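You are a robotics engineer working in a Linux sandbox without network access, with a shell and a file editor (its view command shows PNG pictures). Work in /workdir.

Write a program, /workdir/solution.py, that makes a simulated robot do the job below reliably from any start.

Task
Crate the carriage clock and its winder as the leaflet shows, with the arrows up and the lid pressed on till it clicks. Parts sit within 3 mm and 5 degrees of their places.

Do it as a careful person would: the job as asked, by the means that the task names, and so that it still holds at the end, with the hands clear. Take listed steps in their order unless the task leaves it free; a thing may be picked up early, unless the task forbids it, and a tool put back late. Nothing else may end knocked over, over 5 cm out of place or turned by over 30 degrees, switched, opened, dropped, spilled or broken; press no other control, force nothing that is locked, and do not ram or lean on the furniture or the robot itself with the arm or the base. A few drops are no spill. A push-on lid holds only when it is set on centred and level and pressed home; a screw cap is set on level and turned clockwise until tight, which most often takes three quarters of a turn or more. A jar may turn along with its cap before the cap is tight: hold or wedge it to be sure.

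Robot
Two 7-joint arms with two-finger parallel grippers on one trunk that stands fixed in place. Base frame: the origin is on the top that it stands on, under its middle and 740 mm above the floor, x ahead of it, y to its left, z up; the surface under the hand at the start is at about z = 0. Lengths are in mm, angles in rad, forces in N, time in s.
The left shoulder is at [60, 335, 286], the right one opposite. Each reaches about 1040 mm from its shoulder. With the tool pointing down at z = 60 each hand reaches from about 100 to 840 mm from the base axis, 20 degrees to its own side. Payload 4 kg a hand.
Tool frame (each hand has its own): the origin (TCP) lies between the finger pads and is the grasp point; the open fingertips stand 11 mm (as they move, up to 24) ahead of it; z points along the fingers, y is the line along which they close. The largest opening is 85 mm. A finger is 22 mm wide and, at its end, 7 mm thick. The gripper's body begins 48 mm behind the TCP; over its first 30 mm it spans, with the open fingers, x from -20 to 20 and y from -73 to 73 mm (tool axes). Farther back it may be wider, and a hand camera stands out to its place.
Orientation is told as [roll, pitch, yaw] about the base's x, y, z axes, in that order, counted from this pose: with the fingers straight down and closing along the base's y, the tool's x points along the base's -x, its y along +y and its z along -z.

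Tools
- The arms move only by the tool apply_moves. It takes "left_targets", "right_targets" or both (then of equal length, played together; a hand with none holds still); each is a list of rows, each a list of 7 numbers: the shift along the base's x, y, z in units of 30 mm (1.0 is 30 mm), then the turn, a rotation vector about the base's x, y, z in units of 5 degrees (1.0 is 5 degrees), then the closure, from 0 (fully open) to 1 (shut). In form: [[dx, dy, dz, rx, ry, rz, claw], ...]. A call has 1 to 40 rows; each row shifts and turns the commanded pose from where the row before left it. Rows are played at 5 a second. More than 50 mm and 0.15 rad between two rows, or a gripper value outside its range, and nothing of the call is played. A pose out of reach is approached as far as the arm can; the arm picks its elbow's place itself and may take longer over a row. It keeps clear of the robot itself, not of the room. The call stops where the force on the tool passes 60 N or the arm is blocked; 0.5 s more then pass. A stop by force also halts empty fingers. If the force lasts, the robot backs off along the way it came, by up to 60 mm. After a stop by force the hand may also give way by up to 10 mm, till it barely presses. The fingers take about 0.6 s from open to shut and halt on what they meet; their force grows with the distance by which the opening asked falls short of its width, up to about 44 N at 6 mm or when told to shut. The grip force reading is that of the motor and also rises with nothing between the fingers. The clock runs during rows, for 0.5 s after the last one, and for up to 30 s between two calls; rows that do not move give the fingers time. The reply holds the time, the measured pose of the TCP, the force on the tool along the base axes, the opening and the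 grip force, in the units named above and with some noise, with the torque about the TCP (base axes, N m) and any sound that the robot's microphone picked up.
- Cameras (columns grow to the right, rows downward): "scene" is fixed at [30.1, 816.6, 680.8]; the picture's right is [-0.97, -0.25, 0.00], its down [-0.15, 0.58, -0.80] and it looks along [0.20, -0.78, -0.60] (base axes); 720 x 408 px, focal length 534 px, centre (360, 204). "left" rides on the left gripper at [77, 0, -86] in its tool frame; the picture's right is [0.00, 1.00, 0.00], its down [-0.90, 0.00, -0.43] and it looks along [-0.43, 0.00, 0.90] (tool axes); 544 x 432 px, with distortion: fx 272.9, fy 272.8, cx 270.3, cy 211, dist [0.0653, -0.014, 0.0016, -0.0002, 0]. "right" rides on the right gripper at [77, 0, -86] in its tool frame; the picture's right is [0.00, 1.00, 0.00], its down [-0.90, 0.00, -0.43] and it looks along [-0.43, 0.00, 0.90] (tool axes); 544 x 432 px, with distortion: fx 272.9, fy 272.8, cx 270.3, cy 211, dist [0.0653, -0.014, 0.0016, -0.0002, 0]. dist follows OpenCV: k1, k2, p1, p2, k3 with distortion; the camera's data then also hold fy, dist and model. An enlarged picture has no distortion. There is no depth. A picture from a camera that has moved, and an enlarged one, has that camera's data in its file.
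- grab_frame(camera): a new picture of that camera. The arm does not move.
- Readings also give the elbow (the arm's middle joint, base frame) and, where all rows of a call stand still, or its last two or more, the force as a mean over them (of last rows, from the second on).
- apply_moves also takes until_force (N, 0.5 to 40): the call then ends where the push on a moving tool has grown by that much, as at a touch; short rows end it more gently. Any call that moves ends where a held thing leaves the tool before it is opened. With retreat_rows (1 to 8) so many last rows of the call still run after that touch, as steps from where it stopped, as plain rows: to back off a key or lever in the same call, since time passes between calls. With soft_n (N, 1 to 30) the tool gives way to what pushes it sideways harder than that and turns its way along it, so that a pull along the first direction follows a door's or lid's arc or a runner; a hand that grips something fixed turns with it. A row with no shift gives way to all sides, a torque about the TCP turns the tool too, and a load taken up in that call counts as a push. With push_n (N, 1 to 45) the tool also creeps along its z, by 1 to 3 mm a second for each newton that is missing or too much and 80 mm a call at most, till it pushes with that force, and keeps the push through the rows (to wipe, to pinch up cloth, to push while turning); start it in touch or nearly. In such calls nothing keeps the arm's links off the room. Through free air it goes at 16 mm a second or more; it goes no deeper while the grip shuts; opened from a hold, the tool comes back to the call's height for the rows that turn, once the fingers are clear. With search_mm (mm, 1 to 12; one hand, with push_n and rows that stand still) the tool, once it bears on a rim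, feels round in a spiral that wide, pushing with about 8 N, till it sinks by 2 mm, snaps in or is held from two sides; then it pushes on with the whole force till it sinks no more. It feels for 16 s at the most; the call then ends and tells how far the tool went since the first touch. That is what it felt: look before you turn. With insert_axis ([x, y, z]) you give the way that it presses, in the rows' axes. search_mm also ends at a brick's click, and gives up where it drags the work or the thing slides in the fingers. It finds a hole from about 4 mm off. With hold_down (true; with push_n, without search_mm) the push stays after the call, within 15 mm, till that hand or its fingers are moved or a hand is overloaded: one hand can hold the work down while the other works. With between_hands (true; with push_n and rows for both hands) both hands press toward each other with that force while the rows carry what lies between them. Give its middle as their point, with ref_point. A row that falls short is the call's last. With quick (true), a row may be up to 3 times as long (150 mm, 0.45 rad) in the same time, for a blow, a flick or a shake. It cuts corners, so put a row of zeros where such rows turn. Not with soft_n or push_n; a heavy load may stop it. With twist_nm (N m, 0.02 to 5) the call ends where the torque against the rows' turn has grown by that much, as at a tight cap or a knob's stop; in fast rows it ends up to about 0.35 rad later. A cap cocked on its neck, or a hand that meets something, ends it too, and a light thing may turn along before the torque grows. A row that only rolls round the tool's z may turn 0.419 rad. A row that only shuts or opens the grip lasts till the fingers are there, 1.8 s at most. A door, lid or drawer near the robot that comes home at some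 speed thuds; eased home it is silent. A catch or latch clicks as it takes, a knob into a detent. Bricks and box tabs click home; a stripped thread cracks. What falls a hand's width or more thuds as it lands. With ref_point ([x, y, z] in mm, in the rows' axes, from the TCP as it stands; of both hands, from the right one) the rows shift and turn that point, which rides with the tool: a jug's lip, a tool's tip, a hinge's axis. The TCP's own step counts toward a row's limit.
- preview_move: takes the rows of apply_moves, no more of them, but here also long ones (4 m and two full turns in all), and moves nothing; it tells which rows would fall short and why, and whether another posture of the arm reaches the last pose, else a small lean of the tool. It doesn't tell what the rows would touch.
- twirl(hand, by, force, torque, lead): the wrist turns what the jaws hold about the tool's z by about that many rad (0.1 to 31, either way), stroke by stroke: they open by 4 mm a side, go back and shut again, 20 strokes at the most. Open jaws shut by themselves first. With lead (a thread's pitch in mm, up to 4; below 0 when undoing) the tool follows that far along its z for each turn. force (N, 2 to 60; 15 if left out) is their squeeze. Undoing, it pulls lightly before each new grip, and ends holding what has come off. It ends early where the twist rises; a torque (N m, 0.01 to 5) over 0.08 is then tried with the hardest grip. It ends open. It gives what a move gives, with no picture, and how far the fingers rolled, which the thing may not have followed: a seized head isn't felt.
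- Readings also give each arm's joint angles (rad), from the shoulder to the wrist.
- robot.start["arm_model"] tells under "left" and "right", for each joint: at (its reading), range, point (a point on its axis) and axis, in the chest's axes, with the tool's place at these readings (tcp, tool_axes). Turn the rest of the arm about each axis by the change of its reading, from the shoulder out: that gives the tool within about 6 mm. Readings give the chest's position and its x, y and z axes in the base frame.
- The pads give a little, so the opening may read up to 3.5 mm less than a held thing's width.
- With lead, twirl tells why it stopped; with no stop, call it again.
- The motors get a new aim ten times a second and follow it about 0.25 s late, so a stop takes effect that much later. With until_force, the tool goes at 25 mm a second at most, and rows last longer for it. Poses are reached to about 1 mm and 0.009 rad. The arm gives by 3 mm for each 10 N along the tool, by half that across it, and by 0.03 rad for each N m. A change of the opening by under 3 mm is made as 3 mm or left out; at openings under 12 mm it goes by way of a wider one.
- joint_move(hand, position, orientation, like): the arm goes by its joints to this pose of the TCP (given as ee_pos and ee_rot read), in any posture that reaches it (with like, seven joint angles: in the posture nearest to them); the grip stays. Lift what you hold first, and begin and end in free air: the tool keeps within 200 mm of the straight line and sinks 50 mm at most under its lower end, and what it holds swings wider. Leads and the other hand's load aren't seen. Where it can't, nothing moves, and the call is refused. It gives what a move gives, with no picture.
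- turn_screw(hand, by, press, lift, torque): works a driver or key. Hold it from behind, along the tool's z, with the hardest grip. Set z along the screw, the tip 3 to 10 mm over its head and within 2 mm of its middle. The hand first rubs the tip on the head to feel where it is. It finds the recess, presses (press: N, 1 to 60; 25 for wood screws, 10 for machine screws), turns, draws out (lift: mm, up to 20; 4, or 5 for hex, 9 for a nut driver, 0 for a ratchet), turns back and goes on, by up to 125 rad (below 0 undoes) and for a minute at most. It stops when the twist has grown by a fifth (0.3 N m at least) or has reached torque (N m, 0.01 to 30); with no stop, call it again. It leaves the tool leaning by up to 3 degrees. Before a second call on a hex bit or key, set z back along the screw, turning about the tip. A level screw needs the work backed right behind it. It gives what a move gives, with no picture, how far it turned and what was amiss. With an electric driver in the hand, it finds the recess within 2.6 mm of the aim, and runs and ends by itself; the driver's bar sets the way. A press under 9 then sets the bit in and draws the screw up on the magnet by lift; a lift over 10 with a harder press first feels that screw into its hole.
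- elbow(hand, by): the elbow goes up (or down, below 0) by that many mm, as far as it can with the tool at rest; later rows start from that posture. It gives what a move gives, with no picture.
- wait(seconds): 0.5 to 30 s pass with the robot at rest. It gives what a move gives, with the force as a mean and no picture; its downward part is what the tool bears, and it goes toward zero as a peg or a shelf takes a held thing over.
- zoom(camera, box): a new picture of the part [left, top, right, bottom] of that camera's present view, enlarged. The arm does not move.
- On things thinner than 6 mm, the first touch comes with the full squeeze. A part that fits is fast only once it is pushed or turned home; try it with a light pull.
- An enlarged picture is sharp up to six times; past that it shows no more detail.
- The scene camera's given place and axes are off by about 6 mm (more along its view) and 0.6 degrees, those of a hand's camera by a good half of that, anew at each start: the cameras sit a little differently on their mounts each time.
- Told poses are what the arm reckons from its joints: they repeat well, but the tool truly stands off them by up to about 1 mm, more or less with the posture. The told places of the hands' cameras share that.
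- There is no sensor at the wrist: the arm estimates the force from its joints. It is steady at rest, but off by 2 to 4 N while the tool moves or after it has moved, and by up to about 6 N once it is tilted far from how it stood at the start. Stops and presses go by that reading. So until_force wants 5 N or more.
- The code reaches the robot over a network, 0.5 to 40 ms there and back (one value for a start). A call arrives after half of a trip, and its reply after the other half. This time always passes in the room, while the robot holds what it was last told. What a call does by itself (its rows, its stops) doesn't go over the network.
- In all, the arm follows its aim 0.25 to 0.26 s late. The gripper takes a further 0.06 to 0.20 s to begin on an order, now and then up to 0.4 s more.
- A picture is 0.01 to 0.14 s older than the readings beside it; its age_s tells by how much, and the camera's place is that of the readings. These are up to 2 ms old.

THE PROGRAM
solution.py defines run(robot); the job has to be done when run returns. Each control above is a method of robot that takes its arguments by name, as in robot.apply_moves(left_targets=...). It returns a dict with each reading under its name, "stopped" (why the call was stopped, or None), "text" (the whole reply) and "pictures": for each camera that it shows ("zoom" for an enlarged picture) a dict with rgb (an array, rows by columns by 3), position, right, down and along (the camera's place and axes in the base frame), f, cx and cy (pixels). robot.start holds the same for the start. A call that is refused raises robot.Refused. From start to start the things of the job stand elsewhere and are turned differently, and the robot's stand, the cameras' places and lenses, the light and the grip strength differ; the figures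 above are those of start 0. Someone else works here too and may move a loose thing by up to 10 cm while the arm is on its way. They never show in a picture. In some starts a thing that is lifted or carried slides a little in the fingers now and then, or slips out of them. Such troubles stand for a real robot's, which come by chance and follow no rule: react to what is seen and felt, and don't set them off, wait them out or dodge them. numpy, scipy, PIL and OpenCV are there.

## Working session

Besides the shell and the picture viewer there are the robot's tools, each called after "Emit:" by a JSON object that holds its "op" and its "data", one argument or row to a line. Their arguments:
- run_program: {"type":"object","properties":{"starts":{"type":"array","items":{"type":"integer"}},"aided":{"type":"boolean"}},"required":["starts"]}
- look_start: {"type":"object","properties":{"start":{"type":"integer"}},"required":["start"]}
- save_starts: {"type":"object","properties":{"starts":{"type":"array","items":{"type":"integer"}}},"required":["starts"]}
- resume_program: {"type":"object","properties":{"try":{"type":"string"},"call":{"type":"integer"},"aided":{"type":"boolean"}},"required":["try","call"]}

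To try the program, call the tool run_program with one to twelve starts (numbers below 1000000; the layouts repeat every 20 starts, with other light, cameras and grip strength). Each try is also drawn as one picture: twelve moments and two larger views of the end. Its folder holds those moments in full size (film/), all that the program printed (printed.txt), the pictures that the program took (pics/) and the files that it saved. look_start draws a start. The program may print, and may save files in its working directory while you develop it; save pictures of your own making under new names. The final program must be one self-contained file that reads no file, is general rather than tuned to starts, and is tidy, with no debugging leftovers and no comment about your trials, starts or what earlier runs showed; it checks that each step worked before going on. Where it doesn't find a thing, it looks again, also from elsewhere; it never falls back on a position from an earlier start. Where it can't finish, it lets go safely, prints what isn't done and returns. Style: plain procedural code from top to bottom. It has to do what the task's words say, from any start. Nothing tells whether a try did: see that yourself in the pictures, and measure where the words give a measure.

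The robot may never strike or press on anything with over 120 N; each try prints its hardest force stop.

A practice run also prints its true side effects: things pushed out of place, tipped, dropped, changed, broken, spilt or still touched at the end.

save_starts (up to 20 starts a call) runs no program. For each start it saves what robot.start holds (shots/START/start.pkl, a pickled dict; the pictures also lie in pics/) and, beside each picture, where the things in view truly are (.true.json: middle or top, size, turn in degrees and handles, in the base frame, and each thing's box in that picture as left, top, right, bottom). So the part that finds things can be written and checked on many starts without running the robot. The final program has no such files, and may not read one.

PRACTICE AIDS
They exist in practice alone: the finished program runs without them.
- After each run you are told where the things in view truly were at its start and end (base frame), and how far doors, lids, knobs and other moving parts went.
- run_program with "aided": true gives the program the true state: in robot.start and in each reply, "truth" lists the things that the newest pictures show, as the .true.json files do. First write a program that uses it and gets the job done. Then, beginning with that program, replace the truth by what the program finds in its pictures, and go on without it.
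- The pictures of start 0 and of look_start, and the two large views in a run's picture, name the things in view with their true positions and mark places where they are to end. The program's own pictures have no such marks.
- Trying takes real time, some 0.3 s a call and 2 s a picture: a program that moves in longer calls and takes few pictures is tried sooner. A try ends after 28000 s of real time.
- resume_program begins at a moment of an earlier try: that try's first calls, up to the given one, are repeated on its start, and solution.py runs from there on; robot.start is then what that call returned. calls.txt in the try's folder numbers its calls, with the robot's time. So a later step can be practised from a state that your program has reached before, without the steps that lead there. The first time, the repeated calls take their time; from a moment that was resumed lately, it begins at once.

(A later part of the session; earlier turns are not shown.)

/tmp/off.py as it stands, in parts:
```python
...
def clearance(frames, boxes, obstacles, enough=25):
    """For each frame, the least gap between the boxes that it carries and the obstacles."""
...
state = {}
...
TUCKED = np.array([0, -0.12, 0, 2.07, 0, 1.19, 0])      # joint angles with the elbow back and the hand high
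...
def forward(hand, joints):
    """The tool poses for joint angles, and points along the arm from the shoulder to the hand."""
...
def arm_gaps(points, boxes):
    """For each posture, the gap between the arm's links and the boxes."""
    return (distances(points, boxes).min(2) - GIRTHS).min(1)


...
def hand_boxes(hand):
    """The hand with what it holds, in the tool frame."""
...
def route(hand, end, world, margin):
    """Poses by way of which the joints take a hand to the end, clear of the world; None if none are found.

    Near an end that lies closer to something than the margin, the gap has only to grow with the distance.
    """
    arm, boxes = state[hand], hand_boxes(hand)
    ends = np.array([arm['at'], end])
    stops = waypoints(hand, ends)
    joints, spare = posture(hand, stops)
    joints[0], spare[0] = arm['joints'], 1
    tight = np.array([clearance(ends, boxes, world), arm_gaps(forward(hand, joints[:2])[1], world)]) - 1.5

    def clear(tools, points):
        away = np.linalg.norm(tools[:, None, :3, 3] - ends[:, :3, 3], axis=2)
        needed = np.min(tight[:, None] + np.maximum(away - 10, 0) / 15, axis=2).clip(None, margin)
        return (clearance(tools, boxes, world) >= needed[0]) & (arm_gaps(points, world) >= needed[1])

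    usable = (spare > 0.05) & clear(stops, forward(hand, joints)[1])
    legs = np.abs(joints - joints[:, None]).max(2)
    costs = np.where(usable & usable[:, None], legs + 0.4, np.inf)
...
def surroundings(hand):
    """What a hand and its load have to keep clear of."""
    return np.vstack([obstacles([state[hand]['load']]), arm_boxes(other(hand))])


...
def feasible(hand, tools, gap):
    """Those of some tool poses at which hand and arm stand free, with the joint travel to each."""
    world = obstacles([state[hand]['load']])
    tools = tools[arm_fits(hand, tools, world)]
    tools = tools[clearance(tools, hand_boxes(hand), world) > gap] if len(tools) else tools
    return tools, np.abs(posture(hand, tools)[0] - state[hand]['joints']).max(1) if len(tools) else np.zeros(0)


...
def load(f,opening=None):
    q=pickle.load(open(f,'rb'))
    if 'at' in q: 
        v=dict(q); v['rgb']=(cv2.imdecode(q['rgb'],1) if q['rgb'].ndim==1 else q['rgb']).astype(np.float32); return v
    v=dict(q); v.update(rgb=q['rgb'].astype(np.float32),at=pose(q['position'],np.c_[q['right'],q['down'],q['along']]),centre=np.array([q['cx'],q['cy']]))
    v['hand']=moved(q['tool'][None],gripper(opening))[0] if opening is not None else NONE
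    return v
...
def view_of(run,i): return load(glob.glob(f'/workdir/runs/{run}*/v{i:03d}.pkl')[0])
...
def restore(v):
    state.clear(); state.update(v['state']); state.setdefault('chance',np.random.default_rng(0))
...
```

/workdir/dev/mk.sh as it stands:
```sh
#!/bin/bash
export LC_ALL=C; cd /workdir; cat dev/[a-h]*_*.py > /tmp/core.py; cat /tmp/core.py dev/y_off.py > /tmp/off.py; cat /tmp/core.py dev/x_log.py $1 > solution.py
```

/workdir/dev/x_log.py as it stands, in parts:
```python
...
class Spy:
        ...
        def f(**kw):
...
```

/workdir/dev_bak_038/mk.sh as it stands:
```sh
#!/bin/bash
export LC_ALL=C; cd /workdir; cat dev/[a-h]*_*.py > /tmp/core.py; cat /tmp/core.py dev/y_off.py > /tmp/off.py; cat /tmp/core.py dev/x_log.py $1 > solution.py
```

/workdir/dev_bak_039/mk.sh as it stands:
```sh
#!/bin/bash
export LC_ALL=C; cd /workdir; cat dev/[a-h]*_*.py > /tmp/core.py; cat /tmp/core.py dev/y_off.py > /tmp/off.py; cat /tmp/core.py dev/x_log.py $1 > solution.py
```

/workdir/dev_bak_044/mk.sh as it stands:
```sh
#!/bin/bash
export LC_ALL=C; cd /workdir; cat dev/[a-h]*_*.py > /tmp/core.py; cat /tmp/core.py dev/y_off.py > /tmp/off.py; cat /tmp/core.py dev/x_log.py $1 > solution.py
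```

```bash
cd /workdir; python3 - <<'E'
p='dev/d_arm.py'; s=open(p).read()
old='''    tight = np.array([clearance(ends, boxes, world), arm_gaps(forward(hand, joints[:2])[1], world)]) - 1.5
'''
new='''    modelled, links = forward(hand, joints[:2])
    gaps = np.minimum(clearance(ends, boxes, world), clearance(modelled, boxes, world))
    tight = np.array([gaps, arm_gaps(links, world)]) - 1.5
'''
assert old in s
open(p,'w').write(s.replace(old,new))
E
bash dev/mk.sh; cat > /tmp/q.py <<'E'
exec(open('/tmp/off.py').read())
from multiprocessing import Pool
import os
def test(f):
    q=pickle.load(open(f,'rb')); restore(q); hand=q['who']
    if state['crate'] is None or state[hand]['load']: return None
    roll=np.clip(state[hand]['joints'][6],-2.7,2.7)
    tools = forward(hand, TUCKED + [(-heading, 0, 0, 0, 0, 0, roll) for heading in (1.2, 0.9, 0.6, 0.3, 0)])[0]
    W=surroundings(hand); g=clearance(state[hand]['at'][None],hand_boxes(hand),W)[0]
    if g>15: return None
    ok=any(route(hand,t,W,m) is not None for t in feasible(hand,tools,20)[0][:2] for m in (15,7))
    return ok,f[14:],round(g,1)
v=view_of('048_start180',15); restore(v); hand='right'
tools = forward(hand, TUCKED + [(-heading, 0, 0, 0, 0, 0, .37) for heading in (1.2, 0.9, 0.6, 0.3, 0)])[0]
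print([route(hand,t,surroundings(hand),15) is not None for t in tools])
with Pool(2) as p: R=[r for r in p.map(test,sorted(glob.glob('/workdir/runs/048*/v*.pkl'))) if r]
print(len(R),[r for r in R if not r[0]])
E
time OMP_NUM_THREADS=1 python3 /tmp/q.py
```

```text
[True, True, True, True, True]
128 []
real	0m6.573s
user	0m10.547s
sys	0m0.608s
```

```bash
cd /workdir; bash dev/mk.sh; cp /tmp/core.py solution.py; wc -l solution.py; awk 'length>120' solution.py | wc -l; python3 -m pyflakes solution.py 2>&1 | head; grep -n -i -E "debug|trial|start [0-9]|run [0-9]|earlier|open\(|pickle|imwrite|savez|truth|TODO" solution.py | head -30
```

```text
1478 solution.py
0
python3.13: No module named pyflakes
1461:    todo = list(PARTS)[1:]
1468:            find_leaflet(survey(robot, [name for name in todo if name not in state['parts']]))
1469:            while todo and install(robot, todo[0]):
1470:                todo.pop(0)
1478:    print('Not done, not in place: ' + ', '.join(todo) if todo else 'The clock is crated and the lid is on.')
```

```bash
cd /workdir; sed -n 1,420p solution.py
```

```text
"""Crates a carriage clock and its winder in the leaflet's order: bed, winder, clock, cap, posts, panels, lid.

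Each part is found by fitting a model of its edges to the hand cameras' pictures. It is then taken, measured
again in the fingers, lined up with the parts that it goes into, lowered by feel and checked in its place.

Poses are 4 x 4 matrices in the robot's base frame, lengths are in mm. A part's own frame lies at
the middle of its bounding box, x along its long side, z up. The crate's frame lies on the bench
under the middle of the crate base, x to the robot's right, y away from the robot.
"""
import functools
import itertools

import cv2
import numpy as np
from scipy.sparse.csgraph import dijkstra
from scipy.spatial.transform import Rotation

X, Y, Z = np.eye(3)
SIDES = (-1, 1)


# ---------------------------------------------------------------- poses and boxes

def pose(place=(0, 0, 0), axes=np.eye(3)):
    matrix = np.eye(4)
    matrix[:3, :3], matrix[:3, 3] = axes, place
    return matrix


def turn(vector):
    return Rotation.from_rotvec(vector).as_matrix()


def spin(degrees, axis=Z):
    return pose(axes=turn(np.radians(degrees) * axis))


def inverse(frame):
    return pose(-frame[:3, :3].T @ frame[:3, 3], frame[:3, :3].T)


def carry(frame, points):
    """Points given in a frame, in the frame's parent."""
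    return np.asarray(points, float) @ frame[:3, :3].T + frame[:3, 3]


def unit(vectors):
    return vectors / (np.linalg.norm(vectors, axis=-1, keepdims=True) + 1e-12)


def difference(start, end):
    """The shift and the rotation vector that lead from one pose to another."""
    return end[:3, 3] - start[:3, 3], Rotation.from_matrix(end[:3, :3] @ start[:3, :3].T).as_rotvec()


def apart(one, other):
    """How far two poses differ, in mm and in degrees."""
    shift, rotation = difference(one, other)
    return np.linalg.norm(shift), np.degrees(np.linalg.norm(rotation))


def raised(frames, height):
    return pose((0, 0, height)) @ frames


def backed(tools, length):
    return tools @ pose((0, 0, -length))


def yaw_of(frame):
    return np.degrees(np.arctan2(frame[1, 0], frame[0, 0]))


def box(middle, size):
    """A box as its middle and half sizes."""
    return (*middle, *(np.array(size) / 2))


def span(x, y, z):
    """A box from its three ranges."""
    return box([np.mean(x), np.mean(y), np.mean(z)], [np.ptp(x), np.ptp(y), np.ptp(z)])


def placed(frame, boxes):
    """Boxes given in a frame, as rows of middle, half sizes and axes in the base frame."""
    boxes = np.array(boxes, float).reshape(-1, 6)
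    return np.hstack([carry(frame, boxes[:, :3]), boxes[:, 3:], np.tile(frame[:3, :3].ravel(), (len(boxes), 1))])


NOTHING = np.zeros((0, 15))


def moved(frames, boxes):
    """Placed boxes carried by each of several frames."""
    result = np.empty((len(frames), *boxes.shape))
    result[..., :3] = boxes[:, :3] @ frames[:, :3, :3].transpose(0, 2, 1) + frames[:, None, :3, 3]
    result[..., 3:6] = boxes[:, 3:6]
    result[..., 6:] = (frames[:, None, :3, :3] @ boxes[:, 6:].reshape(-1, 3, 3)).reshape(len(frames), len(boxes), 9)
    return result


def distances(points, boxes):
    """From each point to each box."""
    axes = boxes[:, 6:].reshape(-1, 3, 3).transpose(2, 1, 0)
    beyond = (np.abs(points @ axes[k] - (boxes[:, :3].T * axes[k]).sum(0)) - boxes[:, 3 + k] for k in range(3))
    return np.sqrt(sum(np.maximum(gap, 0) ** 2 for gap in beyond))


def clearance(frames, boxes, obstacles, enough=25):
    """For each frame, the least gap between the boxes that it carries and the obstacles."""
    mine = moved(frames, boxes).reshape(-1, 15)
    near, other = np.nonzero(distances(mine[:, :3], obstacles)
                             < np.linalg.norm(mine[:, 3:6], axis=1)[:, None] + enough)
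    a, b = mine[near], obstacles[other]
    axes_a, axes_b = (v[:, 6:].reshape(-1, 3, 3).transpose(0, 2, 1) for v in (a, b))
    lines = unit(np.concatenate([axes_a, axes_b, np.cross(axes_a[:, :, None], axes_b[:, None]).reshape(-1, 9, 3)], 1))
    gaps = (np.abs(lines @ (b[:, :3] - a[:, :3])[..., None])
            - np.abs(lines @ axes_a.transpose(0, 2, 1)) @ a[:, 3:6, None]
            - np.abs(lines @ axes_b.transpose(0, 2, 1)) @ b[:, 3:6, None])[..., 0]
    gaps[np.linalg.norm(lines, axis=2) < 0.99] = -np.inf
    least = np.full(len(frames), float(enough))
    np.minimum.at(least, near // len(boxes), gaps.max(1))
    return least


# ---------------------------------------------------------------- the parts and the room

MAT, DECK, RIM = 14, 54, 149        # heights of the board's mat, the base's deck and the posts' tops
SOCKETS = [(72 * a, 43 * b) for b in (1, -1) for a in (1, -1)]


def rounded(radius, boxes):
    return [(*entry, radius) for entry in boxes]


def slotted(x, y, z, floor, holes):
    """A block with square-cornered holes, given by their x and y ranges, that reach down to a floor."""
    xs, ys = (sorted({*limits, *(v for hole in holes for v in hole[k])}) for k, limits in enumerate((x, y)))
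    cells = itertools.product(itertools.pairwise(xs), itertools.pairwise(ys))
    return [span(x, y, (z[0], floor))] + [
        span(u, v, (floor, z[1])) for u, v in cells
        if not any(a[0] < np.mean(u) < a[1] and b[0] < np.mean(v) < b[1] for a, b in holes)]


def within(points, boxes):
    return (np.abs(points[:, None] - boxes[:, :3]) < boxes[:, 3:6]).all(2).any(1)


def outline(solids, spacing):
    """Points on the outer edges of a union of rounded boxes, as rows of place, two face normals and radius."""
    solids, rows = np.array(solids, float), []
    for solid, k, a, b in itertools.product(solids, range(3), SIDES, SIDES):
        along, one, two = np.roll(np.eye(3), -k, 0) * [[1], [a], [b]]
        length = solid[3 + k] - solid[6] - 0.5
        count = max(round(2 * length / spacing), 6) if length > 1 else 0
        for share in (np.arange(count) + 0.5) / count * 2 - 1:
            rows.append([*(solid[:3] + (one + two) * solid[3:6] + along * length * share), *one, *two, solid[6]])
    rows = np.array(rows)
    buried = [within(rows[:, :3] + 0.1 * (a * rows[:, 3:6] + b * rows[:, 6:9]), solids)
              for a, b in ((1, 1), (1, -1), (-1, 1))]
    return rows[~np.any(buried, axis=0)]


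def rim(corners, normal, spacing, bevel=0):
    """Edge points like those of outline round a flat, convex face; with a bevel, they show only from its front."""
    rows, corners = [], np.array(corners, float)
    for start, end in zip(corners, np.roll(corners, 1, 0)):
        outward = unit(np.cross(end - start, normal))
        outward *= np.sign(outward @ (start - corners.mean(0)))
        count, flank = max(round(np.linalg.norm(end - start) / spacing), 1), unit(outward + bevel * normal)
        rows += [[*(start + (end - start) * (k + 0.5) / count), *normal, *flank, 0.3] for k in range(count)]
    return np.array(rows)


def model(size, solids, **more):
    """A shape of rounded boxes, with its edges for the cameras and its bounding box as the hull to keep clear of."""
    edges = outline(solids, max(size) / 30)
    return {'size': size, 'solids': solids, 'edges': edges, 'hull': [box((0, 0, 0), size)], **more}


def block(size, radius, **more):
    return model(size, rounded(radius, [box((0, 0, 0), size)]), **more)


def window(ahead, aside):
    """The edges round a side of the clock's case, which is set back between its plates and pillars."""
    corners = [ahead + side * aside + z * Z for side, z in ((-1, -26.7), (1, -26.7), (1, 27.4), (-1, 27.4))]
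    return rim(corners, unit(ahead), 2.4) * ([1] * 6 + [-1] * 3 + [0])


# Tints: ranges of log(red / green), of log(blue / green) and of the brightness over that of the surroundings.
WOOD = ((0.12, 0.7), (-1.05, -0.22), (0, 99))
BRASS = ((-0.05, 0.8), (-9, -0.62), (0, 99))
WHITE = ((-0.15, 0.27), (-0.38, 0.2), (1.45, 99))
BLUE = ((-9, -0.18), (0.03, 9), (0, 99))
GREY = ((-0.2, 0.27), (-0.38, 0.25), (0, 99))

UPRIGHT, FLAT, ON_END, LEANING = [pose()], [spin(90, X)], [spin(90, Y)], [spin(18, X), spin(18, Y)]
HALF_TURNS = [pose(), spin(180)]

BASE = slotted((-92, 92), (-63, 63), (-12, 20), -4, [((x - 10.4, x + 10.4), (y - 10.4, y + 10.4)) for x, y in SOCKETS])
BED = slotted((-59, 59), (-29, 29), (-15, 15), -5, [((-32, 32), (-21, 21))])
POST = [box((0, 0, 0), (8, 8, 119))] + [box((6.55 * a, 6.55 * b, 0), (6.7, 6.7, 119)) for a in SIDES for b in SIDES]
LID = [span((-88, 88), (-59, 59), (-17, -3)), span((-55, 55), (-11, 11), (-5, 17))]

CLOCK = (rounded(1.9, [span((-30.7, 30.7), (-19.8, 19.8), z) for z in ((-36, -26.7), (27.4, 33.4))])
         + rounded(0, [span((-28.5, 28.5), (-16.3, 16.3), (-33, 30))]))
PILLARS = rounded(3, [box((27.45 * a, 16.3 * b, 0), (6, 6, 60)) for a in SIDES for b in SIDES])
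HANDLE = rounded(1.3, [span((-12, 12), (10.6, 13.4), (33, 35.8))]
                 + [span((a * 16.6, a * 19.4), (-3, 8), (33, 35.8)) for a in SIDES])
CLOCK_EDGES = np.vstack([outline(CLOCK + PILLARS, 2.4)] + [window(16.3 * s * Y, 24.7 * X) for s in SIDES]
                        + [window(28.5 * s * X, 13.8 * Y) for s in SIDES])

BOW = [(x * s, z) for s in SIDES for x, z in [(4, 5), (12, 11), (12, 22), (9, 25)][::s]]
WINDER = rounded(0, [span((-11.5, 11.5), (-2, 2), (11, 22)), span((-2.4, 2.4), (-2.4, 2.4), (-25, 5))])
WINDER_EDGES = np.vstack([outline(rounded(3.5, [span((-3.5, 3.5), (-3.5, 3.5), (-28, 8))]), 1.5)]
                         + [rim([(x, 2 * s, z) for x, z in BOW], s * Y, 1.5) for s in SIDES]
                         + [rim([(3.5 * np.cos(a), 3.5 * np.sin(a), -25) for a in np.arange(0, 6.2, 0.3)], -Z, 1)])
# On the mat its flanks mirror the dark, so that it looks thinner.
WINDER_LYING = np.vstack([outline(rounded(2.8, [span((-2.8, 2.8), (-2.8, 2.8), (-27.3, 7.3))]), 1.5)]
                         + [rim([(0.97 * x, 2.4 * s, 0.97 * z + 0.45) for x, z in BOW], s * Y, 1.5, 3) for s in SIDES])

# rests: the ways a part may lie           alike: the turns that leave it as good as before
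# plain: a simpler shape to search with    twins: the turns that only its mark tells apart
# depth: how far it goes into its place    short: how much of that it slides by itself
# holds: closing axis, width and point for the pads, the best first
KINDS = {
    'base': model((184, 126, 40), rounded(0.6, BASE), tint=WOOD, rests=UPRIGHT),
    'leaflet': block((420, 2, 297), 0.6, tint=GREY),
    'bed': model(
        (118, 58, 30), rounded(0.6, BED), hull=BED, tint=WHITE, rests=UPRIGHT + LEANING, alike=UPRIGHT,
        twins=HALF_TURNS, mark=model((9, 9, 1), rounded(0.1, [span((42.5, 51.5), (-4.5, 4.5), (14.9, 15.1))])),
        depth=6, soft=True,
        holds=[(Y, 58, (x, 0, 5)) for x in (0, -15, 15, -30, 30, -45, 45)]
        + [(X, 27, (45.5 * s, 0, 9)) for s in SIDES]),
    'winder': model(
        (24, 7, 50), WINDER, edges=WINDER_EDGES, lying=WINDER_LYING, tint=BRASS, rests=FLAT + UPRIGHT + [spin(110, X)],
        hull=[span((-12, 12), (-2, 2), (5, 25)), span((-3.5, 3.5), (-3.5, 3.5), (-25, 5))], alike=HALF_TURNS, depth=20,
        holds=[(X, 24, (0, 0, z)) for z in (20, 23)] + [(X, 24, (0, y, 16.5)) for y in (-8, 8, -13, 13)]),
    'clock': model(
        (62, 40, 72), CLOCK, edges=CLOCK_EDGES, tint=BRASS, rests=UPRIGHT + LEANING + FLAT + ON_END, alike=UPRIGHT,
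        plain=model((62, 40, 72), rounded(1.7, [span((-31, 31), (-20, 20), (-36, 33))]), proof=0.45),
        twins=[pose(-1.5 * Z) @ spin(90 * k, Y) @ half @ pose(1.5 * Z) for k in range(4) for half in HALF_TURNS],
        mark=model((40, 20, 3), HANDLE), depth=20,
        holds=[(Y, 40, (x, 0, z)) for x in (0, -14, 14) for z in (22, 30)]
        + [(X, 62, (0, y, z)) for z in (24, 12, 0) for y in (0, -8, 8)] + [(Z, 72, (x, 0, 0)) for x in (0, -14, 14)]),
    'cap': block(
        (84, 58, 23), 0.6, tint=BLUE, rests=UPRIGHT + LEANING, alike=HALF_TURNS, depth=12, soft=True,
        holds=[(Y, 58, (x, 0, z)) for z in (3, 9) for x in (0, -18, 18)]),
    'post': model(
        (20, 20, 119), rounded(0.4, POST), hull=POST, tint=WHITE, rests=UPRIGHT + FLAT, depth=24,
        alike=[spin(90 * k) @ spin(flip, X) for k in range(4) for flip in (0, 180)],
        holds=[(axis, 20, (0, 0, z)) for axis in (X, Y) for z in (42, 25)]
        + [(axis, 20, 7 * s * np.cross(axis, Z) + z * Z) for axis in (X, Y) for s in SIDES for z in (42, -42)]),
    'long panel': block(
        (134, 5, 94), 0.5, tint=WOOD, rests=FLAT + UPRIGHT, alike=HALF_TURNS, depth=95, short=15,
        thin=True, holds=[(Y, 5, (x, 0, 44)) for x in (-12, 12)]),
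    'short panel': block(
        (76, 5, 94), 0.5, tint=WOOD, rests=FLAT + UPRIGHT, alike=HALF_TURNS, depth=95,
        thin=True, holds=[(Y, 5, (0, 0, 34))]),
    'lid': model(
        (176, 118, 34), rounded(0.5, LID[:1]) + rounded(2, LID[1:]), hull=LID, tint=WOOD, rests=UPRIGHT,
        alike=HALF_TURNS, depth=8, holds=[(Y, 22, (x, 0, z)) for x in (0, -15, 15) for z in (10, 15)]),
}

# In the leaflet's order. name: kind, its place in the finished crate, the parts that it goes into, and the
# rack in which the job board keeps it, in the crate's frame (None: it lies loose).
PARTS = {
    'base': ('base', pose((0, 0, DECK - 20)), [], None),
    'foam bed': ('bed', pose((0, 0, DECK + 15)), ['base'], None),
    'winder': ('winder', pose((47, 0, 89)), ['foam bed'], pose((-345, -85, 43))),
    'clock': ('clock', pose((0, 0, 100)), ['foam bed'], None),
    'foam cap': ('cap', pose((0, 0, 135.5)), ['clock'], None),
    **{f'post {i + 1}': ('post', pose((x, y, RIM - 59.5)), ['base'], pose((-170 - 65 * i, 100, 77.5)))
       for i, (x, y) in enumerate(SOCKETS)},
    'far panel': ('long panel', pose((0, 43, 101)), ['post 1', 'post 2'], pose((210, 60, 61))),
    'near panel': ('long panel', pose((0, -43, 101)), ['post 3', 'post 4'], pose((210, 115, 61))),
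    'left panel': ('short panel', pose((-72, 0, 101)) @ spin(90), ['post 2', 'post 4'], pose((355, 60, 61))),
    'right panel': ('short panel', pose((72, 0, 101)) @ spin(90), ['post 1', 'post 3'], pose((355, 115, 61))),
    'lid': ('lid', pose((0, 0, RIM + 9)), [f'post {i + 1}' for i in range(4)], None),
}

# The job board and the room, in the crate's frame.
BOARD = span((-440, 440), (-155, 155), (0, MAT))
BLOCKS = ([span((s * 62, s * 101), (t * 33, t * 72), (MAT, 30)) for s in SIDES for t in SIDES]
          + [box((-345, -85, 22), (22, 22, 16))])
GROUND = [BOARD, *BLOCKS, span((-92, 92), (-63, 63), (MAT, DECK))]      # what a loose thing may lie on
FIXTURES = (BLOCKS + [box((-170 - 65 * i, 100, 22), (34, 34, 16)) for i in range(4)]
            + [box((x + s * reach, y, 20), (16, 20, 12)) for x, reach in ((210, 45), (355, 19)) for y in (60, 115)
               for s in SIDES])
ROOM = ([span((-900, 900), (60, 420), (654, 1200)), span((-900, 900), (64, 105), (642, 654))]       # shelf
        + [span((x - 14, x + 14), (105, 420), (615, 654)) for x in (-775, -262, 262, 775)]          # brackets
        + [span((-900, 900), (400, 500), (0, 1200)), span((820, 900), (-900, 500), (0, 1200)),      # walls
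           span((-790, -560), (-150, 90), (0, 55)), span((495, 740), (-120, 50), (0, 110))])        # cloths
LEAFLET = pose((0, 250, 132.5)) @ spin(-27, X)      # about where its sheet leans

# In the base frame. Until the crate has been found, the hands keep out of all the room that things may take.
UNKNOWN = placed(pose(), [span((345, 900), (-1200, 1200), (642, 1200)), span((90, 700), (-1200, 1200), (0, 150))])
BENCH = placed(pose(), [span((-1500, 1500), (-1500, 1500), (-50, 0))])
ROBOT = placed(pose(), [box((60, 330 * s, 170), (96, 96, 340)) for s in SIDES]
               + [box((0, 0, 50), (90, 90, 100)), span((-90, 65), (-32, 32), (70, 130)),
                  span((-110, 35), (-25, 25), (130, 420))])

# What is known. 'crate', 'leaflet', 'parts': where they are; 'left', 'right': each arm's readings, camera and
# load; 'busy': the hand at work; 'chance': the random numbers for planning ways.
state = {}


def shape_of(name):
    return KINDS[PARTS[name][0]]


def things(without=()):
    """The robot's trunk and the things on the bench that have been found, as placed boxes."""
    found = [placed(frame, shape_of(name)['hull']) for name, frame in state['parts'].items() if name not in without]
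    if state['crate'] is not None:
        found += [placed(state['crate'], FIXTURES), state['leaflet']]
    return np.vstack([ROBOT] + found)


def obstacles(without=(), floor=True):
    """All that the arms have to keep clear of."""
    room = UNKNOWN if state['crate'] is None else placed(state['crate'], ROOM + [BOARD] * floor)
    return np.vstack([things(without), room] + [BENCH] * floor)


# ---------------------------------------------------------------- the arms

HANDS = {'left': 1, 'right': -1}
DOWN = np.diag([-1.0, 1.0, -1.0])   # the tool's axes at roll, pitch and yaw of zero
UPPER_ARM, FOREARM, WRIST = 420.8, 314.3, 309.5
GIRTHS = np.array([48] * 3 + [64] + [48] * 9)           # the arm's radius at points along it; most at the elbow
STROKE = 85
STILL = (0 * Z, 0 * Z)
TUCKED = np.array([0, -0.12, 0, 2.07, 0, 1.19, 0])      # joint angles with the elbow back and the hand high


def fingertip(opening):
    """How far the fingertips stand ahead of the TCP."""
    return np.sqrt(57.15 ** 2 - (opening / 2 - 5) ** 2) - 32.1


def gripper(opening):
    """The hand as boxes in the tool frame."""
    tip, half = fingertip(opening), opening / 2
    boxes = [span((-20, 20), (-40, 40), (-78, -48)), span((-39, 39), (-42, 42), (-170, -78)),
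             span((-58, -28), (-16, 16), (-115, -73)), span((60, 103), (-16, 16), (-119, -75)),
             span((30, 86), (-46, 46), (-168, -132))]
    for s in SIDES:
        boxes += [span((-11, 11), (s * half, s * (half + 7.5)), (tip - 6, tip)),
                  span((-11, 11), (s * half, s * (half + 15)), (tip - 39, tip - 6)),
                  span((-18, 18), (s * half, s * (half + 36)), (tip - 66, tip - 39)),
                  span((-18, 18), (s * 30, s * max(half + 35, 66)), (tip - 106, tip - 60))]
    return placed(pose(), boxes)


def posture(hand, tools):
    """The joint angles that reach tool poses with the elbow up, and their least margin to a joint's end (rad)."""
    side = HANDS[hand]
    reach = tools[:, :3, 3] - WRIST * tools[:, :3, 2] - (60, 330 * side, 286)
    length = np.linalg.norm(reach, axis=1)
    heading = np.arctan2(reach[:, 1], reach[:, 0])
    bend = np.arccos(np.clip((length ** 2 - UPPER_ARM ** 2 - FOREARM ** 2) / (2 * UPPER_ARM * FOREARM), -1, 1))
    lean = np.arccos(reach[:, 2] / length) - np.arctan2(FOREARM * np.sin(bend), UPPER_ARM + FOREARM * np.cos(bend))
    local = Rotation.from_euler('ZY', np.c_[heading, lean + bend]).inv().as_matrix() @ tools[:, :3, :3]
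    swing = np.arctan2(local[:, 1, 2], local[:, 0, 2])
    nod = np.arccos(np.clip(local[:, 2, 2], -1, 1))
    roll = np.arctan2(-local[:, 2, 1], local[:, 2, 0])
    margin = np.min([2 - np.abs(heading), 3 * (2.53 - bend), bend - 0.25, 1.9 - np.abs(swing), 2.04 - nod, nod - 0.05,
                     3.05 - np.abs(roll)], axis=0)
    return np.c_[-side * heading, lean, 0 * lean, bend, side * swing, nod, side * roll], margin


def forward(hand, joints):
    """The tool poses for joint angles, and points along the arm from the shoulder to the hand."""
    side = HANDS[hand]
    angles = joints * (-side, 1, side, 1, side, 1, side) + (0, 0, 0, 0, 0, 0, np.pi)
    upper = Rotation.from_euler('ZYZ', angles[:, :3]).as_matrix()
    fore = upper @ Rotation.from_euler('YZ', angles[:, 3:5]).as_matrix()
    shoulder = np.tile((60.0, 330 * side, 286), (len(joints), 1))
    elbow = shoulder + UPPER_ARM * upper[:, :, 2]
    wrist = elbow + FOREARM * fore[:, :, 2]
    tools = np.tile(np.eye(4), (len(joints), 1, 1))
    tools[:, :3, :3] = fore @ Rotation.from_euler('YZ', angles[:, 5:]).as_matrix()
    tools[:, :3, 3] = wrist + WRIST * tools[:, :3, 2]
    points = [np.linspace(shoulder, elbow, 7)[3:], np.linspace(elbow, wrist, 7)[1:],
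              np.linspace(wrist, wrist + 140 * tools[:, :3, 2], 4)[1:]]
    return tools, np.concatenate(points).transpose(1, 0, 2)


def arm_gaps(points, boxes):
    """For each posture, the gap between the arm's links and the boxes."""
    return (distances(points, boxes).min(2) - GIRTHS).min(1)


def arm_fits(hand, tools, boxes):
    """For each tool pose, whether the arm reaches it with its links clear of the boxes."""
    joints, margin = posture(hand, tools)
    return (margin > 0.15) & (arm_gaps(forward(hand, joints)[1], boxes) > 8)


def other(hand):
    return 'left' if hand == 'right' else 'right'


def arm_boxes(hand):
    """An arm as it stands, for the other one to keep clear of."""
    points = forward(hand, state[hand]['joints'][None])[1][0]
    return np.vstack([placed(pose(), [box(point, (110, 110, 110)) for point in points]),
                      moved(state[hand]['at'][None], hand_boxes(hand))[0]])


def hand_boxes(hand):
    """The hand with what it holds, in the tool frame."""
    arm = state[hand]
    boxes = gripper(arm['opening'])
    if arm['load']:
        boxes = np.vstack([boxes, placed(arm['grip'], shape_of(arm['load'])['hull'])])
    return boxes
```

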